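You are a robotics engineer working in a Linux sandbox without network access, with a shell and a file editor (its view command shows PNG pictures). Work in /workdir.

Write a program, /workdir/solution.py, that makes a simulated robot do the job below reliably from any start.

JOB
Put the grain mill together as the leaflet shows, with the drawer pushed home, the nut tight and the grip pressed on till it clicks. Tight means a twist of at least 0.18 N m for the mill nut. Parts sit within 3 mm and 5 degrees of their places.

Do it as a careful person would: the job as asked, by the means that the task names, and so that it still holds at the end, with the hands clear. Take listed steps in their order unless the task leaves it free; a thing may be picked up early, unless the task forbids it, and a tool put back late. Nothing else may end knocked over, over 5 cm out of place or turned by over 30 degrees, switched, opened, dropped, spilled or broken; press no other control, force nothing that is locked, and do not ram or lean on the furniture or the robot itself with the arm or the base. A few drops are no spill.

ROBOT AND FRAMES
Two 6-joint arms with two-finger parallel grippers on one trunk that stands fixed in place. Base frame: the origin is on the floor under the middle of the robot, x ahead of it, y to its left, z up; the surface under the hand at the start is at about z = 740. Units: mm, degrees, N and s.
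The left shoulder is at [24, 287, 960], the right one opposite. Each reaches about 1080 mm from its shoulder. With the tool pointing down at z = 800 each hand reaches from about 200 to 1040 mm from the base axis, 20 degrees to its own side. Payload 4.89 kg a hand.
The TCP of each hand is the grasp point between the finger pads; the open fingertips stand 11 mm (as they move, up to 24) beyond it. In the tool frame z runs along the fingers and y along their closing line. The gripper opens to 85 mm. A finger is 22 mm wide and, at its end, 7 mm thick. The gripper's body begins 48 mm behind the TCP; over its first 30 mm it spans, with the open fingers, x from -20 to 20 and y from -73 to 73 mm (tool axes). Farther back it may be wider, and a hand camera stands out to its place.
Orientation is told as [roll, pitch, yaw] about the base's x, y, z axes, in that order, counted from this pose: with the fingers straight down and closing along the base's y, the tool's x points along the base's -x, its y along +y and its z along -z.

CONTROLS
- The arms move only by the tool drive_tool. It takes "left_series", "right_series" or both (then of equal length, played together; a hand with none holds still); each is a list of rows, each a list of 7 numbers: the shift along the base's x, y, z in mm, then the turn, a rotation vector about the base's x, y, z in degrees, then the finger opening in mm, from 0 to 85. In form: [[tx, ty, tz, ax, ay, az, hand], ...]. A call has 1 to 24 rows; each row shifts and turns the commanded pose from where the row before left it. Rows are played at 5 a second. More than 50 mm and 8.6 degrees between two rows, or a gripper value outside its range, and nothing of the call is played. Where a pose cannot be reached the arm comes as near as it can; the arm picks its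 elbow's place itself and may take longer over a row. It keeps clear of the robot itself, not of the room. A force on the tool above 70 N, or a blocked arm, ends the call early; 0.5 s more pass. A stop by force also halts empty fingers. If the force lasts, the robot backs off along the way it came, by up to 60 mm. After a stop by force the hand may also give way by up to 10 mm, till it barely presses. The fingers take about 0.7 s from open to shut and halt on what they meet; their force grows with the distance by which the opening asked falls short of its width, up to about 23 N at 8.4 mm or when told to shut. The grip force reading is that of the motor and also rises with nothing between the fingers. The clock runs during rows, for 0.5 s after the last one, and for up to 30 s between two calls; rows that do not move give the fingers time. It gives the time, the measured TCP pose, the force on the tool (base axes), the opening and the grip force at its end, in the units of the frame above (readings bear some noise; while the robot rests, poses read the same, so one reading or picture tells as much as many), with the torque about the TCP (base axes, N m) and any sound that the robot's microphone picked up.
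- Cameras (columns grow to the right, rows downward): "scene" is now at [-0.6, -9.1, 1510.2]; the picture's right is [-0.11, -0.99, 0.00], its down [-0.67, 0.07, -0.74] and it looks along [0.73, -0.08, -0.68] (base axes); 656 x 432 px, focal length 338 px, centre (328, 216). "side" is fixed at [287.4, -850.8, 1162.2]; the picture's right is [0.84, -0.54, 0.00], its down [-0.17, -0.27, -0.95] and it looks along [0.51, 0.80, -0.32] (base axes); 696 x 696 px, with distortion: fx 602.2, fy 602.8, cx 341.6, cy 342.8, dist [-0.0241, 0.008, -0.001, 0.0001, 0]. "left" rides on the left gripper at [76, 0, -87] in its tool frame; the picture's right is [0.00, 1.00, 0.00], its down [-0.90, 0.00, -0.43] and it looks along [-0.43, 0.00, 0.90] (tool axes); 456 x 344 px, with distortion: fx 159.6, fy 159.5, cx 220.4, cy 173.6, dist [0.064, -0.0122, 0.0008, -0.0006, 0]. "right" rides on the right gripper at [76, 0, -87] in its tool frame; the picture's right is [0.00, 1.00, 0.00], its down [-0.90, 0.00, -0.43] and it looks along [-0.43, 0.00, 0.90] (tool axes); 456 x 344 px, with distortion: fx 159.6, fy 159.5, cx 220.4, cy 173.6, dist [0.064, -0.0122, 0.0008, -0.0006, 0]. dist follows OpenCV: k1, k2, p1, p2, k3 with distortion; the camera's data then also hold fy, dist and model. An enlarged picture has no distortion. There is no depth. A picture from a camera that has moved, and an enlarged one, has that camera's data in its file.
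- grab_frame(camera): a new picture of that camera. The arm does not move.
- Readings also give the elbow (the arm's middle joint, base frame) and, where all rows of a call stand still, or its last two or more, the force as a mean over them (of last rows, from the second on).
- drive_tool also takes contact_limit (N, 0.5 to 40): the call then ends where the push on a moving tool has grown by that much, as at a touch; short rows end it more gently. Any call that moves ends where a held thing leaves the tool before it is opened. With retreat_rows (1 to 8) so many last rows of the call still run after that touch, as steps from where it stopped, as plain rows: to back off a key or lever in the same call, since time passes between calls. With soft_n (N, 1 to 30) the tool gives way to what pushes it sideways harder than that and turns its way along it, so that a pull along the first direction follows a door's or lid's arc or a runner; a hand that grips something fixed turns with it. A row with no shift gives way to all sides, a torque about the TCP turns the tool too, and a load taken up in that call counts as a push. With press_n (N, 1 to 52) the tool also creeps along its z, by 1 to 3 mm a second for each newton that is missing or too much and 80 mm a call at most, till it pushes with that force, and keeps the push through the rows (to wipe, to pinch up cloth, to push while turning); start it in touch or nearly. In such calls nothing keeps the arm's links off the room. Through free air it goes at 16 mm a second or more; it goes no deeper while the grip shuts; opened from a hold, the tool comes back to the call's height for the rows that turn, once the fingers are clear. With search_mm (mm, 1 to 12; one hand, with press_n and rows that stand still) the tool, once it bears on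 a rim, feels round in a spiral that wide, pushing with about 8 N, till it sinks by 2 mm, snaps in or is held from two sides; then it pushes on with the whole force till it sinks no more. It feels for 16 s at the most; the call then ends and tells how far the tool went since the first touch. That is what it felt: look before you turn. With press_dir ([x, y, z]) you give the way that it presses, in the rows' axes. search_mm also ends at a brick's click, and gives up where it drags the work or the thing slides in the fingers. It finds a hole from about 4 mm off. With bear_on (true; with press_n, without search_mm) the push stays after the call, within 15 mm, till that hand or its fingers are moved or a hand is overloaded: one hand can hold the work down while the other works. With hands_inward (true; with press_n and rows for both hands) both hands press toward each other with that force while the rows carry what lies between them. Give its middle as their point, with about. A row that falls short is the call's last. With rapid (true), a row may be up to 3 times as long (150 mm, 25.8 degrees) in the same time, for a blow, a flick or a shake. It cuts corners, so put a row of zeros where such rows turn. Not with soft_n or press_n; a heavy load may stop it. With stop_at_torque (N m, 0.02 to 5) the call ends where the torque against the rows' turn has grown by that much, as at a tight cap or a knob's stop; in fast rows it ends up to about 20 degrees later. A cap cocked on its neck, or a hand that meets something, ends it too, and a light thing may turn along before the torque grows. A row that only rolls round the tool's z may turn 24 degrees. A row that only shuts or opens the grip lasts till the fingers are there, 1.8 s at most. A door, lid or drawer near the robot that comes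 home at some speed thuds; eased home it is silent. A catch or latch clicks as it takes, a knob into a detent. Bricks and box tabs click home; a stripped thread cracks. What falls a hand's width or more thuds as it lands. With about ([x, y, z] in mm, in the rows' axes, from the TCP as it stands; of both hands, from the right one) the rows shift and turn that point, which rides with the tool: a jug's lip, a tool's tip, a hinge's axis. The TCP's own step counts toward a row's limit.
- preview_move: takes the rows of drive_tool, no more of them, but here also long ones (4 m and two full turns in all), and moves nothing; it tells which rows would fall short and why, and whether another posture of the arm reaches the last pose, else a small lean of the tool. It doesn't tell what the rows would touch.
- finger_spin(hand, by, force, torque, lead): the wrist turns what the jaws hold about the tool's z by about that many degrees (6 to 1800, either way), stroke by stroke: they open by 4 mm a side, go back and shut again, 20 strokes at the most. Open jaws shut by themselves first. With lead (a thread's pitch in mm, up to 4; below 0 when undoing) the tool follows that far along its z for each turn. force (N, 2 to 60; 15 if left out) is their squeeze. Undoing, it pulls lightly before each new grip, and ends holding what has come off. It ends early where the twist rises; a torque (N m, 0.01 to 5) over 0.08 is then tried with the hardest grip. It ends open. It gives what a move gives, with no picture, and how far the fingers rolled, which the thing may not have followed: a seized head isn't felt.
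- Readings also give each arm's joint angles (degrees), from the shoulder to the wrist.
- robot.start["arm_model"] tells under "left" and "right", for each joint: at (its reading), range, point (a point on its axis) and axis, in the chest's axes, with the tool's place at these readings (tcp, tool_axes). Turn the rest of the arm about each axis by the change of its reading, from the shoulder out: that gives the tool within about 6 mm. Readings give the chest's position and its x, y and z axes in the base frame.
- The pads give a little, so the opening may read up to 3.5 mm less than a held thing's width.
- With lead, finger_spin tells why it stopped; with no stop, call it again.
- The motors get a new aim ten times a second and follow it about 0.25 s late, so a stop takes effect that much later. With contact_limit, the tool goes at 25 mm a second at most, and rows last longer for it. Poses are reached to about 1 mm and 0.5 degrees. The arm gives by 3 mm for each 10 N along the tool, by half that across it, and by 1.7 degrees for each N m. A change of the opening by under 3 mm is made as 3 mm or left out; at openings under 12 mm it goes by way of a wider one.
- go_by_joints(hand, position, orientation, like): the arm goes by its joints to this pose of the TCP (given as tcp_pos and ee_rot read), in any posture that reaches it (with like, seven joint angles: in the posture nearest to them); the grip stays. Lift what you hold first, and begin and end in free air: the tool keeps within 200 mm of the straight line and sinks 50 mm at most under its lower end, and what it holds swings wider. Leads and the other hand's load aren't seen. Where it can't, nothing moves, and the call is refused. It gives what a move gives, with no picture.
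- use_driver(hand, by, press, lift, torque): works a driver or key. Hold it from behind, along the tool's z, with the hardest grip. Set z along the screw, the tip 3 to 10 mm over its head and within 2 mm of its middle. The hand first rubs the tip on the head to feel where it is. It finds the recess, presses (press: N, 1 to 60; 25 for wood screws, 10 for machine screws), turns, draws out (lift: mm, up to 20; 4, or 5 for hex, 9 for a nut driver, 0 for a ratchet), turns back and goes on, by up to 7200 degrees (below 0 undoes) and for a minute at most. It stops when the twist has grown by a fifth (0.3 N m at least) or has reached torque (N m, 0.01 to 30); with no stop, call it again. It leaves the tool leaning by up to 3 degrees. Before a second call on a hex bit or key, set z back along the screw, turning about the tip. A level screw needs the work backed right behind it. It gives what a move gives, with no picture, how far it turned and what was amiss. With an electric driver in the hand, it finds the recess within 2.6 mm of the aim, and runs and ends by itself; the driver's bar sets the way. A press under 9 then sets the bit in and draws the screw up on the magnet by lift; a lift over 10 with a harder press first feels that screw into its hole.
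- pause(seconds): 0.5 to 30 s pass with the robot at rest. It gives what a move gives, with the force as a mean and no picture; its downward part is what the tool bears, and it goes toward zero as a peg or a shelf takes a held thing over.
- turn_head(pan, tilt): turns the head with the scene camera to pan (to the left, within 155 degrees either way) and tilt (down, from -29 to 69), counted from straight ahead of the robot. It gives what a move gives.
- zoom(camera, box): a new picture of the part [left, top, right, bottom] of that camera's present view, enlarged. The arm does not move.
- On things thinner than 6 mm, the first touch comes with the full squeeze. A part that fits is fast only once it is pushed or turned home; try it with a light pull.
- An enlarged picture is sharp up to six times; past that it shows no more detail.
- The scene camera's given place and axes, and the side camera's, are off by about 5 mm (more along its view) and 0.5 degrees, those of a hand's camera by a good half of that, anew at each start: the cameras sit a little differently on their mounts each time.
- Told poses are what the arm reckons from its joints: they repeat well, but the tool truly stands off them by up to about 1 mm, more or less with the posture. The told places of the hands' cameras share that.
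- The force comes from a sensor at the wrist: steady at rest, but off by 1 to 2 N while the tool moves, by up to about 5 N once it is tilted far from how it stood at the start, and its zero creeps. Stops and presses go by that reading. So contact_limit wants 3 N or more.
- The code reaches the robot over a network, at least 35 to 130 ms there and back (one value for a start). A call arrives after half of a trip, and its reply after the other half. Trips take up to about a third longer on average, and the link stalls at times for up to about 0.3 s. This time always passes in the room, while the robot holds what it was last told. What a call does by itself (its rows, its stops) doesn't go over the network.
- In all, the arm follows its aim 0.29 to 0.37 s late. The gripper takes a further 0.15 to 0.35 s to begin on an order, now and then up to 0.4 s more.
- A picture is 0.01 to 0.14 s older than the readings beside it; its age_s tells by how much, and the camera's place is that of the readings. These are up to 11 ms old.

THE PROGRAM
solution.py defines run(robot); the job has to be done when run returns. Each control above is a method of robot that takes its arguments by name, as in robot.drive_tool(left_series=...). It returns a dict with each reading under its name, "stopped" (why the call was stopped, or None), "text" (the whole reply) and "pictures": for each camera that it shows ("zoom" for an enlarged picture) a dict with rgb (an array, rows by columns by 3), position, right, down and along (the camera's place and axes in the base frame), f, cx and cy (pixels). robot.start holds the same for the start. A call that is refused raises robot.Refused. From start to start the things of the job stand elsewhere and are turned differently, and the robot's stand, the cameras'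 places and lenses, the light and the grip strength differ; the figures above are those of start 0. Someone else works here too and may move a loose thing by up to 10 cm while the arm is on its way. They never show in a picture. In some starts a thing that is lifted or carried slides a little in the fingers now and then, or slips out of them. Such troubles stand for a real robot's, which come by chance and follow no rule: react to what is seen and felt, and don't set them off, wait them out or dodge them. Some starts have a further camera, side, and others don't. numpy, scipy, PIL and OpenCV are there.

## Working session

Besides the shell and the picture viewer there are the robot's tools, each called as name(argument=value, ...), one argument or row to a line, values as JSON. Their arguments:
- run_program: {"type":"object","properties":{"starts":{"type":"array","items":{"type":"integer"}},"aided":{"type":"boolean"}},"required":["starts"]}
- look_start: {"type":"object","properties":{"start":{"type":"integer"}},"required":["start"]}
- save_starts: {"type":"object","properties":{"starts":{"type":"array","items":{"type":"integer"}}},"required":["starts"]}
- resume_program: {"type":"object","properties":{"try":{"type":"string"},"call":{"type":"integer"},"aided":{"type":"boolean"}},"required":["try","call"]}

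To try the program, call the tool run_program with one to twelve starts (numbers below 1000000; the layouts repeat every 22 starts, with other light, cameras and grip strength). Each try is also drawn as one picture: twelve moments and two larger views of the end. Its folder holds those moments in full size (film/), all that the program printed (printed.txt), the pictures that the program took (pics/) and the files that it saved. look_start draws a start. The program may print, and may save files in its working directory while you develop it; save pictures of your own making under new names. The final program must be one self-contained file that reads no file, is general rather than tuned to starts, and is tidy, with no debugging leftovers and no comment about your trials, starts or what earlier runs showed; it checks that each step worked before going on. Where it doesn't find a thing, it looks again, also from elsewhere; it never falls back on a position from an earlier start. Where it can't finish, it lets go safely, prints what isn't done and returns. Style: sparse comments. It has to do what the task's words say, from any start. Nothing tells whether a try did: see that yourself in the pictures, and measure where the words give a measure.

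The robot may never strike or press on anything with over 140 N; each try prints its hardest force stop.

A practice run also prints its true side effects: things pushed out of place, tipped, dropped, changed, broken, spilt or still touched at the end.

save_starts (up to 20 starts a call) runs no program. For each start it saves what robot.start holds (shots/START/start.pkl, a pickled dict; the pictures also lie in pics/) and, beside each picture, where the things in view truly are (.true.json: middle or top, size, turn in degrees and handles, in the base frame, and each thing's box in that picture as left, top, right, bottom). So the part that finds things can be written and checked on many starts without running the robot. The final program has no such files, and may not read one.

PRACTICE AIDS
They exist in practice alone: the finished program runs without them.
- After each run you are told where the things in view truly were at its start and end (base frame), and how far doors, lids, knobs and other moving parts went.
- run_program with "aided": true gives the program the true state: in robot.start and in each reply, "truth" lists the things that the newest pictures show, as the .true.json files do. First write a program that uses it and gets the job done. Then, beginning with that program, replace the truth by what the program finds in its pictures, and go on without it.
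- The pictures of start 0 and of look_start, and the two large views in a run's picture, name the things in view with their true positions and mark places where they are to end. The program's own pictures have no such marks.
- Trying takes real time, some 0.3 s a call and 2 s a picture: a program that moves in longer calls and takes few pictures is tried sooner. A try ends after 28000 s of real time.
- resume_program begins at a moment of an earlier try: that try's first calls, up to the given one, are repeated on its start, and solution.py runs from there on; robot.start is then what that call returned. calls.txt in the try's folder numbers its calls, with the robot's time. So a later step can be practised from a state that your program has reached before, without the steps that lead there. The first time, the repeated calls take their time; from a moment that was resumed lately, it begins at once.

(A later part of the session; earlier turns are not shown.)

```bash
cd /workdir; cat src/a_geo.py src/b_parts.py src/c_see.py
```

```text
"""Assembles the grain mill: finds each part by fitting its shape to the hand cameras' pictures, plans a
clear grasp and path, fits the part by sight and touch, and checks it before going on."""
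import itertools
from collections import namedtuple
from functools import cached_property

import cv2
import numpy as np
from scipy.spatial import cKDTree
from scipy.spatial.transform import Rotation

UP = np.array([0.0, 0.0, 1.0])


# ---------------------------------------------------------------- poses

def turn(axis, degrees):
    axis = np.eye(3)['xyz'.index(axis)] if isinstance(axis, str) else unit(axis)
    T = np.eye(4)
    T[:3, :3] = Rotation.from_rotvec(axis * degrees, degrees=True).as_matrix()
    return T


def shift(x=0.0, y=0.0, z=0.0):
    T = np.eye(4)
    T[:3, 3] = x, y, z
    return T


def inverse(T):
    I = np.eye(4)
    I[:3, :3] = T[:3, :3].T
    I[:3, 3] = -T[:3, :3].T @ T[:3, 3]
    return I


def apply(T, points):
    return np.asarray(points, float) @ T[:3, :3].T + T[:3, 3]


def unit(v):
    v = np.asarray(v, float)
    return v / np.maximum(np.linalg.norm(v, axis=-1, keepdims=True), 1e-12)


def wrap(angle, period=360.0):
    return (angle + period / 2) % period - period / 2


def heading(v):
    return float(np.degrees(np.arctan2(v[1], v[0])))


def angle_between(a, b):
    return float(np.degrees(np.arccos(np.clip(unit(a) @ unit(b), -1, 1))))


def twist_between(A, B):
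    return Rotation.from_matrix(B[:3, :3] @ A[:3, :3].T).as_rotvec(degrees=True)


def distance(A, B):
    return float(np.linalg.norm(A[:3, 3] - B[:3, 3]))


def nudged(T, step, about=None):
    """T shifted by step[:3] and turned by step[3:] (degrees) round a point, by default its own origin."""
    about = T[:3, 3] if about is None else about
    D = np.eye(4)
    D[:3, :3] = Rotation.from_rotvec(step[3:], degrees=True).as_matrix()
    D[:3, 3] = about + step[:3] - D[:3, :3] @ about
    return D @ T


# ---------------------------------------------------------------- shapes

class Shape:
    """Coloured triangles, and edges that each know the normals of their two faces."""

    def __init__(self):
        self.tris, self.paint, self.edges = [], [], []
        self.frame = np.eye(4)

    def at(self, frame):
        self.frame = frame
        return self

    def face(self, corners, paint):
        corners = apply(self.frame, corners)
        for i in range(1, len(corners) - 1):
            self.tris.append(corners[[0, i, i + 1]])
            self.paint.append(paint)
        return self

    def edge(self, a, b, n1, n2, sharp=True):
        R = self.frame[:3, :3]
        self.edges.append([*apply(self.frame, a), *apply(self.frame, b), *R @ n1, *R @ n2, sharp])

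    def wall(self, outline, z0, z1, paint, rims=(True, True)):
        outline = np.asarray(outline, float)
        sides = np.roll(outline, -1, 0) - outline
        normals = unit(np.c_[sides[:, 1], -sides[:, 0], np.zeros(len(sides))])
        for i, (a, b) in enumerate(zip(outline, outline + sides)):
            self.face([(*a, z0), (*b, z0), (*b, z1), (*a, z1)], paint)
            self.edge((*a, z0), (*a, z1), normals[i - 1], normals[i], normals[i - 1] @ normals[i] < 0.8)
            for z, n, wanted in ((z0, -UP, rims[0]), (z1, UP, rims[1])):
                if wanted:
                    self.edge((*a, z), (*b, z), normals[i], n)
        return self

    def prism(self, outline, z0, z1, paint, rims=(True, True)):
        self.face([(*p, z1) for p in outline], paint)
        self.face([(*p, z0) for p in outline[::-1]], paint)
        return self.wall(outline, z0, z1, paint, rims)

    def box(self, x0, x1, y0, y1, z0, z1, paint, rims=(True, True)):
        return self.prism(rectangle(x0, x1, y0, y1), z0, z1, paint, rims)

    def lathe(self, profile, paint, n=36):
        """Turns (radius, height) points, listed with the solid on their left, about z."""
        profile = np.asarray(profile, float)
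        paints = [paint] * len(profile) if isinstance(paint, str) else paint
        slopes = unit(np.diff(profile, axis=0))

        def point(j, k):
            a = 2 * np.pi * k / n
            return profile[j, 0] * np.cos(a), profile[j, 0] * np.sin(a), profile[j, 1]

        def normal(j, k):
            a = 2 * np.pi * (k + 0.5) / n
            return np.array([slopes[j, 1] * np.cos(a), slopes[j, 1] * np.sin(a), -slopes[j, 0]])

        for j, k in itertools.product(range(len(slopes)), range(n)):
            self.face([point(j, k), point(j, k + 1), point(j + 1, k + 1), point(j + 1, k)], paints[j])
            self.edge(point(j, k), point(j + 1, k), normal(j, k - 1), normal(j, k), False)
            if j and profile[j, 0] > 0:
                sharp = slopes[j - 1] @ slopes[j] < 0.75 or paints[j - 1] != paints[j]
                self.edge(point(j, k), point(j, k + 1), normal(j - 1, k), normal(j, k), sharp)
        return self

    def done(self, spacing=2.0):
        tris, edges = np.array(self.tris), np.array(self.edges, float)
        cross = np.cross(tris[:, 1] - tris[:, 0], tris[:, 2] - tris[:, 0])
        area = np.linalg.norm(cross, axis=1) / 2
        real = area > 1e-6
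        self.tris, self.normals, area = tris[real], unit(cross[real]), area[real]
        self.paint = np.array(self.paint)[real]

        length = np.linalg.norm(edges[:, 3:6] - edges[:, :3], axis=1)
        counts = np.maximum(1, np.round(length / spacing)).astype(int)
        self.owner = np.repeat(np.arange(len(edges)), counts)
        self.along = np.concatenate([(np.arange(c) + 0.5) / c for c in counts])[:, None]
        e = edges[self.owner]
        self.dots = e[:, :3] + self.along * (e[:, 3:6] - e[:, :3])
        self.tangents, self.sides = unit(e[:, 3:6] - e[:, :3]), e[:, 6:12].reshape(-1, 2, 3)
        self.sharp, self.span = e[:, 12] > 0, (length / counts)[self.owner]

        rng = np.random.default_rng(0)
        count = int(np.clip(area.sum() / 20, 600, 3000))
        self.skin_face = rng.permutation(np.searchsorted(np.cumsum(area), (np.arange(count) + 0.5) / count * area.sum()))
        self.skin = np.einsum('nk,nkj->nj', rng.dirichlet(np.ones(3), count), self.tris[self.skin_face])
        corners = self.tris.reshape(-1, 3)
        self.low, self.high = corners.min(0), corners.max(0)
        self.middle = (self.low + self.high) / 2
        self.radius = float(np.linalg.norm(corners - self.middle, axis=1).max())
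        cloud = np.vstack([corners, self.dots, self.skin])
        self.cloud = cloud[np.unique(np.floor(cloud / 5).astype(int), axis=0, return_index=True)[1]]
        return self

    def exposed(self, pose, count=60):
        """A few surface points and edge points that are not turned towards the floor."""
        up = pose[2, :3]
        skin = np.flatnonzero(self.normals[self.skin_face] @ up > -0.1)[:count]
        level = self.sides @ up
        dots = np.flatnonzero(np.where(self.sharp, level.max(1) > -0.1, np.abs(level.mean(1)) < 0.65))
        return skin, np.random.default_rng(0).permutation(dots)[:2 * count]


def rectangle(x0, x1, y0, y1):
    return [(x0, y0), (x1, y0), (x1, y1), (x0, y1)]


def arc(x, y, radius, start, end, n):
    return [(x + radius * np.cos(a), y + radius * np.sin(a)) for a in np.radians(np.linspace(start, end, n))]


def rounded_square(half, radius):
    c = half - radius
    return [p for k, (x, y) in enumerate(((c, c), (-c, c), (-c, -c), (c, -c)))
            for p in arc(x, y, radius, 90 * k, 90 * k + 90, 6)]


def hexagon(across, start=0.0):
    return arc(0, 0, across / np.sqrt(3), start, start + 300, 6)
# ---------------------------------------------------------------- the things on the table (mm)

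TABLE = 740.0
BOARD = 8.0
SHAFT_TOP = 203.0
CRANK_THROW = 85.0


def housing_shape():
    s = Shape().prism(rounded_square(84.7, 18), 0, 13.5, 'iron')
    s.wall([(-54.7, -49.3), (-43.3, -49.3), (-43.3, 48), (43.3, 48), (43.3, -49.3), (54.7, -49.3), (54.7, 60),
            (-54.7, 60)], 13.5, 70, 'wood', (True, False))
    s.box(-58.6, 58.6, -51, 62.6, 70, 80.8, 'wood')
    s.lathe([(33.4, 80.8), (33.4, 83.8), (0, 83.8)], 'steel', 48).box(-25.8, 25.8, -1.9, 1.9, 83.8, 87.6, 'steel')
    return s.lathe([(3.9, 83.8), (3.9, SHAFT_TOP - 1.1), (2.8, SHAFT_TOP), (0, SHAFT_TOP)], 'steel', 16).done(2.5)


def drawer_shape():
    s = Shape().box(-51.6, 51.6, -7.6, 0, 0, 52.4, 'wood').box(-39, 39, 89.3, 93.5, 0, 49.8, 'wood')
    s.prism([(37.3, 0), (42.1, 0), (42.1, 91), (39.5, 93.5), (37.3, 93.5)], 0, 51.7, 'wood')
    s.prism([(-37.3, 93.5), (-39.5, 93.5), (-42.1, 91), (-42.1, 0), (-37.3, 0)], 0, 51.7, 'wood')
    s.box(-37.3, 37.3, 0, 89.3, 0, 4, 'wood', (False, False))
    s.at(shift(z=27.8) @ turn('x', 90))
    return s.lathe([(4.5, 7.6), (4.5, 15.2), (8.5, 17), (8.5, 27), (0, 27)], 'brass', 20).done(2.5)


def bed_shape():
    return Shape().lathe([(4.4, 0), (29, 0), (29, 20), (4.4, 20), (4.4, 0)], 'granite', 48).done()


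def hex_shape():
    s = Shape().wall(hexagon(17.1, 30), 75.5, 83, 'steel')
    for a, b in zip(hexagon(17.1, 30), hexagon(17.1, 90)):
        s.face([(*np.multiply(a, 0.46), 83), (*a, 83), (*b, 83), (*np.multiply(b, 0.46), 83)], 'steel')
    return s


def runner_shape():
    s = hex_shape().lathe([(4.5, 0), (29, 0), (29, 19.6), (11.8, 19.6), (11.8, 74.3), (10.8, 75.5), (8, 75.5)],
                          ['granite'] * 3 + ['steel'] * 3, 48)
    return s.lathe([(5.2, 83.02), (4.5, 83.02), (4.5, 0), (5.2, -0.02)], 'dark', 20).done()


def hopper_shape():
    profile = [(34.5, 0), (38.1, 0), (38.1, 46.2), (26.4, 53.2), (52.7, 76), (52.7, 92), (53.2, 92.1), (53.2, 94.3),
               (49, 94.3), (49, 76.2), (18.9, 52.2), (18.9, 48), (34.5, 42), (34.5, 0)]
    return Shape().lathe(profile, ['cream'] * 6 + ['iron'] * 2 + ['cream'] * 5, 48).done(2.5)


def crank_shape():
    hub = arc(0, 0, 16.6, 44, 141, 9)
    side = arc(CRANK_THROW, 0, 11.1, 0, 131, 9) + hub + [(-29.7, 10.5)]
    outline = side + [(x, -y) for x, y in side[:0:-1]]
    s = Shape().wall(outline, 0, 7.8, 'iron').wall(hexagon(17.5, 30)[::-1], 0, 7.8, 'iron')
    pieces = [arc(CRANK_THROW, 0, 11.1, 0, 345, 24), [(8.8, -11.6), (78, -8.4), (78, 8.4), (8.8, 11.6)],
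              rectangle(-30, -8.8, -10.5, 10.5)]
    for a in (30, 90, 210, 270):
        pieces.append(arc(0, 0, 10.1, a + 60, a, 2) + arc(0, 0, 16.6, a, a + 60, 5))
    for piece in pieces:
        s.face([(*p, 7.8) for p in piece], 'iron').face([(*p, 0) for p in piece[::-1]], 'iron')
    s.at(shift(-47.8)).lathe([(0, 0), (20.8, 0), (20.8, 10.2), (0, 10.2)], 'iron')
    return s.at(shift(CRANK_THROW)).lathe([(3.6, 7.8), (3.6, 28.8), (2.6, 29.8), (0, 29.8)], 'steel', 16).done()


def washer_shape():
    return Shape().lathe([(4.25, 0), (12.8, 0), (12.8, 3.8), (4.25, 3.8), (4.25, 0)], 'steel').done()


def nut_shape():
    return Shape().lathe([(4.2, 0), (7.2, 0), (7.2, 5), (14.8, 5), (14.8, 16.2), (4.2, 16.2), (4.2, 0)], 'brass').done()


def grip_shape():
    profile = [(0, 20), (3.9, 20), (3.9, 0), (8.5, 0), (10.2, 9.7), (14, 22.7), (15.1, 30.9), (12.1, 38.4), (0, 41.5)]
    return Shape().lathe(profile, 'wood').done()


def rests_shape():
    s = Shape()
    for x, y, half_x, half_y in ((29, 84.5, 4.5, 24.5), (-88, 84.5, 4.5, 24.5), (69.5, 0, 4, 15)):
        s.box(x - half_x, x + half_x, y - half_y, y + half_y, BOARD, 2 * BOARD, 'board')
    return s.done()


def leaflet_shape():
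    s = Shape().box(-210, 210, -96, 96.5, 0, 5, 'paper', (False, False)).at(shift(0, -99, 6) @ turn('x', -30.6))
    for z in range(0, 300, 10):
        s.face([(x, 0, h) for x, h in rectangle(-210, 210, z, z + 10)], 'paper')
    s.face([(x, -0.1, z) for x, z in rectangle(87, 154.5, 10.5, 79)], 'iron')
    lines = [((-203, 96), (203, 96)), ((-203, 183), (203, 183)), ((-101.5, 9), (-101.5, 183)), ((49, 9), (49, 96))]
    for corners in (rectangle(-210, 210, 0, 300), rectangle(87, 154.5, 10.5, 79)):
        lines += zip(corners, corners[1:] + corners[:1])
    front = np.array([0.0, -1.0, 0.0])
    for a, b in lines:
        s.edge((a[0], 0, a[1]), (b[0], 0, b[1]), front, front)
    return s.done(6)


SHAPES = {'housing': housing_shape(), 'drawer': drawer_shape(), 'bed stone': bed_shape(), 'runner': runner_shape(),
          'hopper': hopper_shape(), 'crank': crank_shape(), 'washer': washer_shape(), 'nut': nut_shape(),
          'grip': grip_shape(), 'rests': rests_shape(), 'leaflet': leaflet_shape(),
          'board': Shape().box(-120, 120, -130, 130, 0, BOARD, 'board').done(4)}
HEX = hex_shape().done(0.7)
SHAFT_TIP = Shape().at(shift(z=SHAFT_TOP)).lathe([(3.9, -14), (3.9, -1.1), (2.8, 0), (0, 0)], 'steel', 32).done(0.7)
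PIN_TIP = Shape().at(shift(CRANK_THROW)).lathe([(3.6, 8), (3.6, 28.3), (2.4, 29.9), (0, 29.9)], 'steel', 32).done(0.7)
# ---------------------------------------------------------------- pictures

PIXEL_SHIFT = -0.5
FAINT_EDGE = 3.0


def hidden(eye, q, things, slack=1.0):
    """Which points (in the eye's frame) lie behind one of the (shape, pose) things."""
    covered = np.zeros(len(q), bool)
    rays = unit(q)
    ends = (q - slack * rays).astype(np.float32)
    for shape, pose in things:
        T = inverse(eye) @ pose
        middle = apply(T, shape.middle)
        near = np.flatnonzero(~covered & (np.linalg.norm(np.cross(rays, middle), axis=1) < shape.radius))
        if not len(near):
            continue
        tris, normals = apply(T, shape.tris), shape.normals @ T[:3, :3].T
        offset = np.einsum('ij,ij->i', normals, tris[:, 0])
        tris, normals, offset = tris[offset < 0], normals[offset < 0], offset[offset < 0]
        hit = ends[near] @ normals.T.astype(np.float32) < offset
        for a, b in ((1, 0), (2, 1), (0, 2)):
            hit &= ends[near] @ np.cross(tris[:, a], tris[:, b]).T.astype(np.float32) >= 0
        covered[near] = hit.any(1)
    return covered


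class View:
    """An enlarged picture with its camera; `mounts` holds each camera's correction."""

    def __init__(self, picture, camera, mounts, blockers=()):
        self.rgb = np.asarray(picture['rgb'])
        self.height, self.width = self.rgb.shape[:2]
        self.f, self.centre = float(picture['f']), np.array([picture['cx'], picture['cy']], float) + PIXEL_SHIFT
        self.told = shift(*picture['position'])
        axes = np.array([picture['right'], picture['down'], picture['along']], float).T
        self.told[:3, :3] = Rotation.from_matrix(axes).as_matrix()
        self.camera, self.mounts, self.blockers = camera, mounts, list(blockers)
        self.tone = np.sqrt(cv2.GaussianBlur(self.rgb.astype(np.float32), (0, 0), 0.7) + 6) * 20

    @property
    def pose(self):
        return self.told @ self.mounts[self.camera]

    def local(self, points):
        return apply(inverse(self.pose), points)

    def pixels(self, q):
        return self.centre + self.f * q[..., :2] / np.maximum(q[..., 2:], 1e-3)

    def within(self, uv, margin=3):
        return (uv > margin).all(-1) & (uv[..., 0] < self.width - 1 - margin) & (uv[..., 1] < self.height - 1 - margin)

    def index(self, uv):
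        ij = (uv + 0.5).astype(np.int32)
        return np.clip(ij[..., 1], 0, self.height - 1), np.clip(ij[..., 0], 0, self.width - 1)

    def silhouette(self, things, grow=0):
        mask = np.zeros((self.height, self.width), np.uint8)
        for shape, pose in things:
            q = self.local(apply(pose, shape.tris))
            for corners in self.pixels(q[(q[..., 2] > 22).all(1)]):
                cv2.fillConvexPoly(mask, np.round(np.clip(corners, -9000, 9000)).astype(np.int32), 1)
        return cv2.dilate(mask, np.ones((2 * grow + 1,) * 2, np.uint8)) > 0

    def clear_pixels(self):
        clear = ~self.silhouette(self.blockers, 8)
        clear[[0, -1]] = clear[:, [0, -1]] = False
        return clear.astype(np.uint8)

    def outline(self, shape, pose, others=(), most=500):
        """Indices of the shape's edge points that this view should show."""
        T = inverse(self.pose) @ pose
        q = apply(T, shape.dots)
        facing = np.einsum('nkj,nj->nk', shape.sides @ T[:3, :3].T, q) < 0
        shown = np.where(shape.sharp, facing.any(1), facing[:, 0] != facing[:, 1])
        index = np.flatnonzero(shown & (q[:, 2] > 20) & self.within(self.pixels(q)))
        if len(index) > 2 * most:
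            index = index[np.linspace(0, len(index) - 1, 2 * most).astype(int)]
        index = index[~hidden(self.pose, q[index], [(shape, pose), *others, *(b for b in self.blockers if b[0] is not shape)])]
        return index[np.linspace(0, len(index) - 1, min(most, len(index))).astype(int)]

    def project(self, shape, pose, index):
        """Camera points, pixels, picture normals and picture lengths of the indexed edge points."""
        T = inverse(self.pose) @ pose
        q, t = apply(T, shape.dots[index]), shape.tangents[index] @ T[:3, :3].T
        run = t[:, :2] - q[:, :2] * t[:, 2:] / q[:, 2:]
        normal = unit(np.c_[-run[:, 1], run[:, 0]])
        return q, self.pixels(q), normal, np.minimum(np.linalg.norm(run, axis=1), 1) * shape.span[index]

    def steps_across(self, uv, normal, reach):
        """Offsets along each normal, and the strength of the picture's edge where it peaks there."""
        count = int(np.ceil(reach)) + 2
        offsets = np.arange(-count, count + 1.0)
        sideways = np.c_[normal[:, 1], -normal[:, 0]]
        line = uv[:, None] + offsets[None, :, None] * normal[:, None]
        profile = sum(cv2.remap(self.tone, (line + s * sideways[:, None]).astype(np.float32), None, cv2.INTER_LINEAR,
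                                borderMode=cv2.BORDER_REPLICATE) for s in (-2, -0.7, 0.7, 2)) / 4
        change = (profile[:, 2:] - profile[:, :-2]) / 2
        grey = change.mean(2)
        slope = np.sqrt(grey ** 2 + 3 * ((change - grey[..., None]) ** 2).mean(2))
        before, here, after = slope[:, :-2], slope[:, 1:-1], slope[:, 2:]
        peak = (here >= before) & (here > after)
        exact = offsets[2:-2] + np.where(peak, 0.5 * (before - after) / np.minimum(before - 2 * here + after, -1e-6), 0)
        return exact, np.where(peak, here ** 2 / (here ** 2 + FAINT_EDGE ** 2), 0)

    def match(self, shape, pose, index, reach):
        """For each edge point: miss (mm), weight, and the direction in which moving it closes the miss."""
        q, uv, normal, length = self.project(shape, pose, index)
        scale = q[:, 2] / self.f
        sigma = np.maximum(reach / scale, 1.0)[:, None]
        offsets, strength = self.steps_across(uv, normal, min(2.5 * sigma.max(), 45))
        merit = strength * np.exp(-0.5 * (offsets / sigma) ** 2)
        best = (np.arange(len(q)), merit.argmax(1))
        pull = np.c_[normal, -np.einsum('ij,ij->i', normal, q[:, :2]) / q[:, 2]]
        return offsets[best] * scale, merit[best], length, pull, q


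def fit(shape, pose, views, spread, reaches=(3, 2, 1.2, 0.7, 0.4), others=(), axes=np.eye(3), mount_spread=None):
    """Moves the shape onto the views' edges. `spread` is how far it may be off along and about `axes`; with
    `mount_spread` the camera's mount is corrected too. Returns the pose and the share of its edges that show."""
    prior = np.diag(1 / np.square(np.r_[spread, [1e-4] * 6 if mount_spread is None else mount_spread]))
    basis, moved, share = np.kron(np.eye(2), axes), np.zeros(12), 0.0
    for k, reach in enumerate(np.repeat(reaches, 2)):
        if k % 4 == 0:
            shown = [view.outline(shape, pose, others) for view in views]
        middle = apply(pose, shape.middle)
        H, g, found, total = prior.copy(), -prior @ moved, 0.0, 1e-9
        for view, index in zip(views, shown):
            if len(index) < 5:
                continue
            miss, merit, length, pull, q = view.match(shape, pose, index, reach)
            push = pull @ view.pose[:3, :3].T
            J = np.c_[np.c_[push, np.radians(np.cross(apply(view.pose, q) - middle, push))] @ basis,
                      -pull, -np.radians(np.cross(q, pull))]
            H += J.T @ (J * (merit * length)[:, None])
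            g += J.T @ (merit * length * miss)
            found, total = found + merit @ length, total + length.sum()
        step = np.linalg.solve(H, g)
        moved += step
        pose, share = nudged(pose, basis @ step[:6], middle), found / total
        if mount_spread is not None:
            views[0].mounts[views[0].camera] = views[0].mounts[views[0].camera] @ nudged(np.eye(4), step[6:])
    return pose, share
```

```bash
cd /workdir; cat src/cc_find.py src/d_arm.py
```

```text
# Warmth, greenness, lightness and grain of each paint against the table top: usual values, and how far they stray.
PAINTS = {'board': ((-0.21, 0.01, -0.65, 0.02), (0.09, 0.025, 0.35, 0.15)),
          'brass': ((1.05, 0.33, -0.6, 0.2), (0.4, 0.14, 0.8, 0.4)),
          'cream': ((0.15, 0.045, -0.3, 0.04), (0.07, 0.025, 0.5, 0.2)),
          'granite': ((0.04, -0.012, -0.45, 0.18), (0.1, 0.03, 0.45, 0.07)),
          'iron': ((-0.09, 0.05, -1.0, 0.08), (0.1, 0.03, 0.45, 0.3)),
          'paper': ((0.0, -0.01, 0.0, 0.05), (0.1, 0.04, 0.4, 0.3)),
          'steel': ((-0.06, -0.01, -0.2, 0.2), (0.1, 0.03, 0.7, 0.25)),
          'wood': ((0.48, 0.04, -0.4, 0.08), (0.16, 0.06, 0.7, 0.3)),
          'dark': ((0.0, 0.0, -2.0, 0.2), (1.0, 1.0, 1.0, 1.0))}
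EDGE_BINS = 12


def blurred(image, sigma):
    return cv2.GaussianBlur(image.astype(np.float32), (0, 0), sigma)


def as_bytes(shares):
    return (shares * 255).astype(np.uint8)


class Overview(View):
    """Pictures from one place, joined as if taken straight down, with maps of edges and of each paint."""

    def __init__(self, views, extent=480.0):
        eye = views[0].pose[:3, 3]
        frame, f = shift(*eye) @ turn('x', 180), eye[2] - TABLE
        maps, corners = [], []
        for v in views:
            lens = np.array([[v.f, 0, v.centre[0]], [0, v.f, v.centre[1]], [0, 0, 1]])
            maps.append(lens @ v.pose[:3, :3].T @ frame[:3, :3])
            rays = np.array([(x, y, 1) for x in (0, v.width) for y in (0, v.height)]) @ np.linalg.inv(maps[-1]).T
            corners.append(np.clip(f * rays[:, :2] / np.maximum(rays[:, 2:], 0.05), -extent, extent))
        low, size = np.vstack(corners).min(0), np.ceil(np.ptp(np.vstack(corners), axis=0)).astype(int) + 1
        to_ray = np.array([[1 / f, 0, low[0] / f], [0, 1 / f, low[1] / f], [0, 0, 1]])
        total, weight = np.zeros((size[1], size[0], 3), np.float32), np.full((size[1], size[0]), 1e-6, np.float32)
        for v, M in zip(views, maps):
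            share = np.minimum(cv2.distanceTransform(v.clear_pixels(), cv2.DIST_L2, 3), 30)
            share, rgb = (cv2.warpPerspective(im, M @ to_ray, tuple(size), flags=cv2.INTER_LINEAR | cv2.WARP_INVERSE_MAP)
                          for im in (share, blurred(v.rgb, max(0.3, 0.35 * v.f / f))))
            total, weight = total + rgb * share[..., None], weight + share
        self.valid = cv2.erode((weight > 0.5).astype(np.uint8), np.ones((7, 7), np.uint8), borderValue=0) > 0
        picture = dict(rgb=(total / weight[..., None]).astype(np.uint8), f=f, cx=-low[0] - PIXEL_SHIFT,
                       cy=-low[1] - PIXEL_SHIFT, position=eye, right=frame[:3, 0], down=frame[:3, 1], along=frame[:3, 2])
        super().__init__(picture, 'down', {'down': np.eye(4)})
        self.paints, self.edges, self.free = self.paint_maps(), self.edge_maps(), self.valid.copy()
        self.blank = cv2.distanceTransform((~self.valid | (self.edges.max(0) < 50)).astype(np.uint8), cv2.DIST_L2, 3)

    def within(self, uv, margin=3):
        return super().within(uv, margin) & self.valid[self.index(uv)]

    def paint_maps(self):
        logs = np.log(blurred(self.rgb, 1.0) + 4)
        light = logs.mean(2)
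        table = np.median(logs[self.valid & (light > np.percentile(light[self.valid], 45))], 0)
        r, g, b = np.moveaxis(logs - table, 2, 0)
        grain = np.sqrt(np.maximum(blurred(light ** 2, 3) - blurred(light, 3) ** 2, 0))
        traits = r - b, g - (r + b) / 2, (r + g + b) / 3, grain
        return np.stack([as_bytes((1 + sum(((t - m) / s) ** 2 for t, m, s in zip(traits, *paint)) / 6) ** -3)
                         for paint in PAINTS.values()])

    def edge_maps(self):
        xx = yy = xy = 0
        grey = self.tone.mean(2)
        for layer in [grey] + [self.tone[..., k] - grey for k in range(3)]:
            gx, gy = (cv2.Sobel(layer, cv2.CV_32F, *d, scale=1 / 8) for d in ((1, 0), (0, 1)))
            xx, yy, xy = xx + blurred(gx * gx, 1), yy + blurred(gy * gy, 1), xy + blurred(gx * gy, 1)
        maps = []
        for a in np.arange(EDGE_BINS, dtype=np.float32) * 2 * np.pi / EDGE_BINS:
            along = np.maximum((xx - yy) * np.cos(a) + 2 * xy * np.sin(a), 0) / (xx + yy + FAINT_EDGE ** 2)
            maps.append(as_bytes(blurred(cv2.dilate(along ** 2, np.ones((3, 3), np.uint8)), 1.3)))
        return np.stack(maps)

    def spots(self, paint, height, step, radius):
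        """Grid cells over the table where the paint shows at that height, with edges nearby."""
        shows = (self.paints[list(PAINTS).index(paint)] > 115) & self.free & (self.blank < radius)
        rows, columns = np.nonzero(shows[::2, ::2])
        rays = (2 * np.c_[columns, rows] - self.centre) / self.f * [1, -1]
        return np.round((self.pose[:2, 3] + rays * (self.pose[2, 3] - height)) / step).astype(int)

    def tally(self, shape, rest, places):
        """Paint found, paint in sight, edges found and edges in sight, with the shape at each of the places."""
        R, eye = rest[:3, :3], (self.pose[:3, 3] - places).astype(np.float32)

        def look(points):
            rays = points.astype(np.float32) - eye[:, None]
            at = self.index(self.centre.astype(np.float32) + rays[..., :2] / rays[..., 2:] * np.float32([-self.f, self.f]))
            return at, rays, self.free[at]

        def facing(points, normals):
            return np.maximum(unit(eye) @ normals.T, 0) * (eye @ normals.T > (points * normals).sum(1))

        skin, dots = shape.exposed(rest)
        points, normals = apply(rest, shape.skin[skin]), shape.normals[shape.skin_face[skin]] @ R.T
        at, _, free = look(points)
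        weight = free * facing(points, normals) / len(skin)
        paints = np.array([list(PAINTS).index(p) for p in shape.paint[shape.skin_face[skin]]])
        result = [(self.paints[(paints, *at)] * weight).sum(1) / 255, weight.sum(1)]

        points, t = apply(rest, shape.dots[dots]), (shape.tangents[dots] @ R.T).astype(np.float32)
        at, rays, free = look(points)
        sides = shape.sides[dots] @ R.T
        grazing = np.abs(unit(eye) @ sides.mean(1).T) < 0.3
        weight = free * np.where(shape.sharp[dots], facing(points, sides[:, 0]) + facing(points, sides[:, 1]) > 0, grazing) / len(dots)
        run = t[:, :2] - rays[..., :2] * t[:, 2:] / rays[..., 2:]
        bins = np.round(np.arctan2(run[..., 0], run[..., 1]) * EDGE_BINS / np.pi).astype(int) % EDGE_BINS
        return np.array(result + [(self.edges[(bins, *at)] * weight).sum(1) / 255, weight.sum(1)])

    def paint_shown(self, shape, pose, others):
        """How much of the shape's surface is in sight, and how much of that has the right paint."""
        q, normals = self.local(apply(pose, shape.skin[:500])), shape.normals[shape.skin_face[:500]] @ pose[:3, :3].T
        area = -np.einsum('ij,ij->i', unit(q), normals @ self.pose[:3, :3])
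        index = np.flatnonzero((area > 0.1) & self.within(self.pixels(q)))
        index = index[~hidden(self.pose, q[index], [(shape, pose), *others])]
        paints = np.array([list(PAINTS).index(p) for p in shape.paint[shape.skin_face[index]]], int)
        right = self.paints[(paints, *self.index(self.pixels(q[index])))] / 255
        return np.array([right @ area[index], area[index].sum()]) / len(q)


def resting(shape, attitude):
    return shift(z=-apply(attitude, shape.tris.reshape(-1, 3))[:, 2].min()) @ attitude


# How each thing is sought: the paint that gives it away, that paint's height and its distance from the thing's
# anchor, the turns to try, and the attitudes, with the anchor at the origin.
Look = namedtuple('Look', 'paint height reach turns attitudes')
LEVEL = [np.eye(4)]
ON_FLOOR = (4, 4, 0.05, 0.02, 0.02, 4)
LOOKS = {'board': Look('board', 8, 40, range(0, 180, 4), LEVEL),
         'housing': Look('wood', 80, 40, range(0, 360, 6), LEVEL),
         'leaflet': Look('iron', 45, 20, range(-120, -59, 2), [shift(-121, 76)]),
         'hopper': Look('cream', 70, 20, [0], LEVEL),
         'drawer': Look('wood', 30, 15, range(0, 360, 6), [shift(y=-45)]),
         'runner': Look('granite', 24, 12, [0, 20, 40], LEVEL),
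         'bed stone': Look('granite', 24, 6, [0], LEVEL),
         'crank': Look('iron', 20, 6, range(0, 360, 5), [shift(48)]),
         'nut': Look('brass', 20, 6, [0], LEVEL),
         'grip': Look('wood', 24, 6, range(0, 360, 20), [turn('y', 78) @ shift(z=-25)]),
         'washer': Look('steel', 16, 6, [0], LEVEL)}


def judge(shape, pose, overviews, others, spread):
    """Fits a guess to the overviews; returns how well paint and edges agree, and the pose."""
    pose, share = fit(shape, pose, overviews, spread, (3.5, 2.2, 1.4), others)
    right, seen = sum(o.paint_shown(shape, pose, others) for o in overviews)
    return np.sqrt(right / (seen + 0.02)) * share, pose


def search(name, overviews, others, allowed=None, keep=6):
    """The pose of a thing that agrees best with the overviews, and how well. `others` bear it or hide it."""
    shape, look = SHAPES[name], LOOKS[name]
    step = 3.0 if shape.radius < 40 else 6.0 if name == 'board' else 4.0
    for o in overviews:
        o.free = o.valid & ~o.silhouette([(s, T) for s, T in others if s.high[2] > 2 * BOARD], 1)
    cells = np.vstack([o.spots(look.paint, TABLE + look.height, step, shape.radius) for o in overviews])
    if not len(cells):
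        return 0.0, None
    pad = int(look.reach / step)
    grid = np.zeros(np.ptp(cells, axis=0) + 2 * pad + 1, np.uint8)
    grid[tuple((cells - cells.min(0) + pad).T)] = 1
    cells = np.argwhere(Relief.widened(grid, pad)) + cells.min(0) - pad
    floor = Relief(others)
    places = np.c_[cells * step, floor.under(cells * step)]
    if shape.radius < 110:
        places = np.unique(np.vstack([places, np.c_[cells * step, floor.wide[-1][floor.cells(places)]]]).round(1), axis=0)
    places = places[(places[:, 2] < TABLE + 3 * BOARD) & (True if allowed is None else allowed(places))]
    if not len(places):
        return 0.0, None

    def scores(rest, where):
        chunks = np.array_split(where, len(where) // 1500 + 1)
        right, seen, found, edges = np.hstack([sum(o.tally(shape, rest, c) for o in overviews) for c in chunks])
        return np.sqrt(right / (seen + 0.1)), found / (edges + 0.1)

    rests = [turn('z', a) @ resting(shape, T) for T in look.attitudes for a in look.turns]
    if len(places) * len(rests) > 30000 and np.ptp(look.turns) > 90:
        rough = np.max([scores(rest, places)[0] for rest in rests[::len(rests) // 8]], 0)
        places = places[np.argsort(-rough)[:900]]
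    table = np.array([np.prod(scores(rest, places), 0) for rest in rests])
    guesses = []
    for k in np.argsort(-table, axis=None)[:3000]:
        guess = shift(*places[k % len(places)]) @ rests[k // len(places)]
        if all(distance(guess, T) > 7 or np.linalg.norm(twist_between(guess, T)) > 45 for T in guesses):
            guesses.append(guess)
            if len(guesses) == keep:
                break
    score, pose = max((judge(shape, T, overviews, others, ON_FLOOR) for T in guesses), key=lambda r: r[0])
    if shape.radius < 110:
        for start in (pose, shift(z=5) @ pose):
            askew, other = judge(shape, start, overviews, others, (4, 4, 2, 3, 3, 4))
            if askew > 1.12 * score:
                score, pose = askew / 1.12, other
    return score, pose


def shade(view, points):
    uv = view.pixels(view.local(points)).astype(np.float32)
    return np.log(cv2.remap(view.tone.mean(2), uv.reshape(len(uv), -1, 2), None, cv2.INTER_LINEAR,
                            borderMode=cv2.BORDER_REPLICATE)).reshape(uv.shape[:-1])


def furrows_aligned(pose, views):
    """The bed stone's pose, turned so that its furrows match; they repeat every 30 degrees."""
    def lines(*offsets):
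        line = [(x, y, 20) for x in np.linspace(9, 24, 12) for y in offsets]
        return np.concatenate([apply(turn('z', a), line) for a in range(0, 360, 30)])

    poses = np.array([pose @ turn('z', a) for a in np.arange(-15, 15, 0.5)])
    contrast = sum(shade(v, placed(poses, lines(3.6, 6.1))).mean(1) - shade(v, placed(poses, lines(4.5, 5.2))).mean(1) for v in views)
    return poses[np.argmax(contrast)]


def notch_evidence(pose, view, others):
    """For each of the six ways the slot may run: how much darker its mouth is than the stone, and how well it shows."""
    def wall(places):
        return np.array([(np.sqrt(29.1 ** 2 - y ** 2), y, z) for y, z in places])

    inside = wall(itertools.product(np.linspace(-2.7, 2.7, 7), (1.6, 2.3, 3, 3.7)))
    around_it = wall([*itertools.product((-5, -4.4, 4.4, 5), (1.5, 2.5, 3.5, 4.5)), *itertools.product(np.linspace(-4, 4, 9), (5.6, 6.2))])
    dark, shown = np.zeros(6), np.zeros(6)
    for k in range(12):
        T = pose @ turn('z', 30 * k)
        q = view.local(apply(T, around_it))
        facing = unit(view.pose[:3, 3] - apply(T, (29, 0, 2))) @ T[:3, 0]
        if facing > 0.3 and view.within(view.pixels(q)).all() and not hidden(view.pose, q, others + view.blockers).any():
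            tries = np.array([T @ turn('z', a) @ shift(z=z) for a in (-1.2, 0, 1.2) for z in (-0.6, 0, 0.6)])
            step = np.percentile(shade(view, placed(tries, around_it)), 25, 1) - np.percentile(shade(view, placed(tries, inside)), 75, 1)
            dark[k % 6], shown[k % 6] = step.max(), facing
    return dark, shown
# ---------------------------------------------------------------- the robot's body

DOWN = turn('y', 180)
CAMERA = shift(76, 0, -87) @ turn('y', -25.5) @ turn('z', 90)
JOINT_LOW = np.array([-100, -60, 14, -50, 14, -173.0])
JOINT_HIGH = np.array([100, 100, 155, 260, 166, 173.0])


def fingertip(opening):
    return 11 + 0.93 * (np.sqrt(57 ** 2 - (opening / 2 - 5) ** 2) - 42.9)


def gripper_shape(opening):
    tip, gap = fingertip(opening), opening / 2
    knuckle = np.array([np.interp(opening, [0, 40, 85], v) for v in ([53, 59, 64], [-60, -73, -84])])
    s = Shape()

    def link(a, b, half, width):
        across = half * unit([a[1] - b[1], b[0] - a[0]])
        reach = half * unit(np.subtract(b, a))
        s.prism([a - reach - across, b + reach - across, b + reach + across, a - reach + across], -width, width, 'dark')

    side_on = np.array([[0, 0, 1, 0], [1, 0, 0, 0], [0, 1, 0, 0], [0, 0, 0, 1.0]])
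    for half_turn in (0, 180):
        s.at(turn('z', half_turn))
        s.prism([(-11, gap), (11, gap), (11, gap + 7), (-11, gap + 7)], tip - 38, tip - 2, 'dark')
        s.box(-9, 9, gap, gap + 7, tip - 2, tip, 'dark').box(-7.5, 7.5, gap + 7, gap + 13, tip - 38, tip - 6, 'dark')
        s.at(turn('z', half_turn) @ side_on)
        link((gap + 8, tip - 41), (gap + 24, tip - 46), 7, 14)
        link((gap + 24, tip - 46), knuckle, 7, 14)
        link((gap + 8, tip - 41), (13, -75), 6, 19.5)
    s.at(side_on).prism([(-41, -100), (41, -100), (41, -78), (15, -47), (-15, -47), (-41, -78)], -18, 18, 'dark')
    s.at(np.eye(4)).lathe([(0, -200), (39, -200), (39, -97), (0, -97)], 'dark', 16)
    s.box(-55, -32, -20, 20, -119, -80, 'dark')
    return s.at(CAMERA).box(-14, 14, -14, 14, -26, -0.5, 'dark').box(-6, 6, 14, 60, -26, -10, 'dark').done(6)


class Gripper:
    """The hand's outline at an opening, as a shape and as points on it."""
    made = {}

    def __init__(self, opening):
        self.shape = gripper_shape(opening)
        points = np.vstack([self.shape.dots, self.shape.skin])
        cell = np.where(points[:, 2:] > -25, 5.0, 11.0)
        keys = np.c_[np.floor(points / cell), cell]
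        self.points = points[np.unique(keys, axis=0, return_index=True)[1]]
        self.is_finger = self.points[:, 2] > fingertip(opening) - 34

    @classmethod
    def at(cls, opening):
        opening = int(np.clip(round(opening), 0, 85))
        if opening not in cls.made:
            cls.made[opening] = cls(opening)
        return cls.made[opening]


class Arm:
    """Kinematics of one arm, elbow up. Poses and joint sets may come in stacks."""

    def __init__(self, start, side):
        model = start['arm_model'][side]
        points, across = np.array(model['point']), np.array(model['axis'][1])
        flat = points - np.outer(points @ across, across)
        self.sign = -1.0 if side == 'left' else 1.0
        self.shoulder = points[0] + start['chest position']
        self.upper, self.fore = np.linalg.norm(flat[3] - flat[1]), np.linalg.norm(flat[4] - flat[3])
        self.wrist = abs((points[6] - points[4]) @ np.array(model['axis'][5]))
        self.offset = (points[6] - points[0]) @ across
        self.tool = abs((np.array(model['tcp']) - points[5]) @ np.array(model['axis'][6]))

    @staticmethod
    def plane(bearing):
        c, s, zero = np.cos(bearing), np.sin(bearing), np.zeros_like(bearing)
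        return np.stack([c, s, zero], -1), np.stack([-s, c, zero], -1)

    def joints(self, T):
        """Joint angles for the poses; NaN where out of reach."""
        x, z = T[..., :3, 0], T[..., :3, 2]
        w = T[..., :3, 3] - self.tool * z - self.shoulder
        with np.errstate(invalid='ignore'):
            bearing = np.arctan2(w[..., 1], w[..., 0]) - np.arcsin(self.offset / np.hypot(w[..., 0], w[..., 1]))
            u, v = self.plane(bearing)
            a = unit(np.cross(z, v))
            r, h = ((w - self.wrist * a) * u).sum(-1), (w - self.wrist * a)[..., 2]
            elbow = np.arccos((r ** 2 + h ** 2 - self.upper ** 2 - self.fore ** 2) / (2 * self.upper * self.fore))
        lift = np.arctan2(r, h) - np.arctan2(self.fore * np.sin(elbow), self.upper + self.fore * np.cos(elbow))
        pitch = lift + elbow + np.arctan2(a[..., 2], (a * u).sum(-1))
        swing = np.arccos(np.clip(self.sign * (z * v).sum(-1), -1, 1))
        roll = np.arctan2(-(np.cross(a, x) * z).sum(-1), -(a * x).sum(-1))
        return np.degrees(np.stack([self.sign * bearing, lift, elbow, pitch, swing, self.sign * roll], -1))

    def links(self, q):
        bearing, lift, elbow, pitch, swing, roll = np.moveaxis(np.radians(q), -1, 0)[..., None]
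        u, v = self.plane(self.sign * bearing[..., 0])
        knee = self.shoulder + self.upper * (np.sin(lift) * u + np.cos(lift) * UP)
        end = knee + self.fore * (np.sin(lift + elbow) * u + np.cos(lift + elbow) * UP)
        a = np.cos(pitch - lift - elbow) * u + np.sin(pitch - lift - elbow) * UP
        z = np.sin(swing) * np.cross(v, a) + self.sign * np.cos(swing) * v
        x = -np.cos(roll) * a - np.sin(self.sign * roll) * np.cross(z, a)
        return knee, end, v, a, x, z

    def pose(self, q):
        _, end, v, a, x, z = self.links(q)
        T = np.zeros(np.shape(q)[:-1] + (4, 4))
        T[..., :3, :] = np.stack([x, np.cross(z, x), z, end + self.offset * v + self.wrist * a + self.tool * z], -1)
        T[..., 3, 3] = 1
        return T

    def balls(self, q):
        """Centres of balls of radius BALL that cover the forearm and the wrist."""
        knee, end, v, a, _, z = self.links(q)
        first = end + self.offset * v
        second = first + self.wrist * a
        rods = ((knee, end, 8), (end - 25 * self.sign * v, first, 5), (first - 25 * a, second, 4),
                (second - 25 * z, second + 40 * z, 3))
        return np.stack([p + (e - p) * t for p, e, n in rods for t in np.linspace(0, 1, n)], -2)

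    @staticmethod
    def slack(q):
        return np.nan_to_num(np.minimum(q - JOINT_LOW, JOINT_HIGH - q).min(-1), nan=-1.0)


BALL = 52.0


class Relief:
    """Height map of the table's things, widened by a few margins, for clearance tests."""
    CELL, ORIGIN, SIZE = 1.5, np.array([150.0, -900.0]), (800, 1200)
    MARGINS = (2.0, 5.0, 10.0, 20.0)

    def __init__(self, things):
        height = np.full(self.SIZE, TABLE, np.float32)
        tris = np.vstack([np.empty((0, 3, 3))] + [apply(T, s.tris[s.normals @ T[2, :3] > 1e-3]) for s, T in things])
        cells = np.round((tris[..., 1::-1] - self.ORIGIN[::-1]) / self.CELL * 16).astype(np.int32)
        tops = tris[..., 2].max(1)
        for i in np.argsort(tops):
            cv2.fillConvexPoly(height, cells[i], float(tops[i]), cv2.LINE_8, 4)
        self.height = height

    @cached_property
    def wide(self):
        return [self.widened(self.height, m / self.CELL) for m in self.MARGINS]

    @cached_property
    def domes(self):
        coarse = cv2.dilate(self.height, np.ones((5, 5), np.uint8))[::4, ::4]
        return np.max([self.widened(coarse, r / (4 * self.CELL)) + np.sqrt(BALL ** 2 - max(r - 12, 0) ** 2)
                       for r in (24, 36, 48, 60)], 0)

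    @staticmethod
    def widened(height, cells):
        size = 2 * max(1, round(cells)) + 1
        return cv2.dilate(height, cv2.getStructuringElement(cv2.MORPH_ELLIPSE, (size, size)))

    def cells(self, points, step=1):
        ij = np.nan_to_num((points[..., :2] - self.ORIGIN) / (self.CELL * step) + 0.5).astype(int)
        return np.clip(ij[..., 0], 0, self.SIZE[0] // step - 1), np.clip(ij[..., 1], 0, self.SIZE[1] // step - 1)

    def under(self, points):
        return self.height[self.cells(points)]

    def room(self, points, lift=1.0):
        """The widest margin that each stack of points keeps; `lift` scales the margin asked for below them."""
        ij, room = self.cells(points), np.zeros(points.shape[:-2])
        if not points.shape[-2]:
            return room + self.MARGINS[-1]
        for margin, height in zip(self.MARGINS, self.wide):
            room = np.where((points[..., 2] - height[ij]).min(-1) >= max(lift * margin, 0.7), margin, room)
        return room

    def ball_room(self, centres):
        return (centres[..., 2] - self.domes[self.cells(centres, 4)]).min(-1)


def placed(T, points):
    return points @ np.swapaxes(T[..., :3, :3], -1, -2) + T[..., None, :3, 3]
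```

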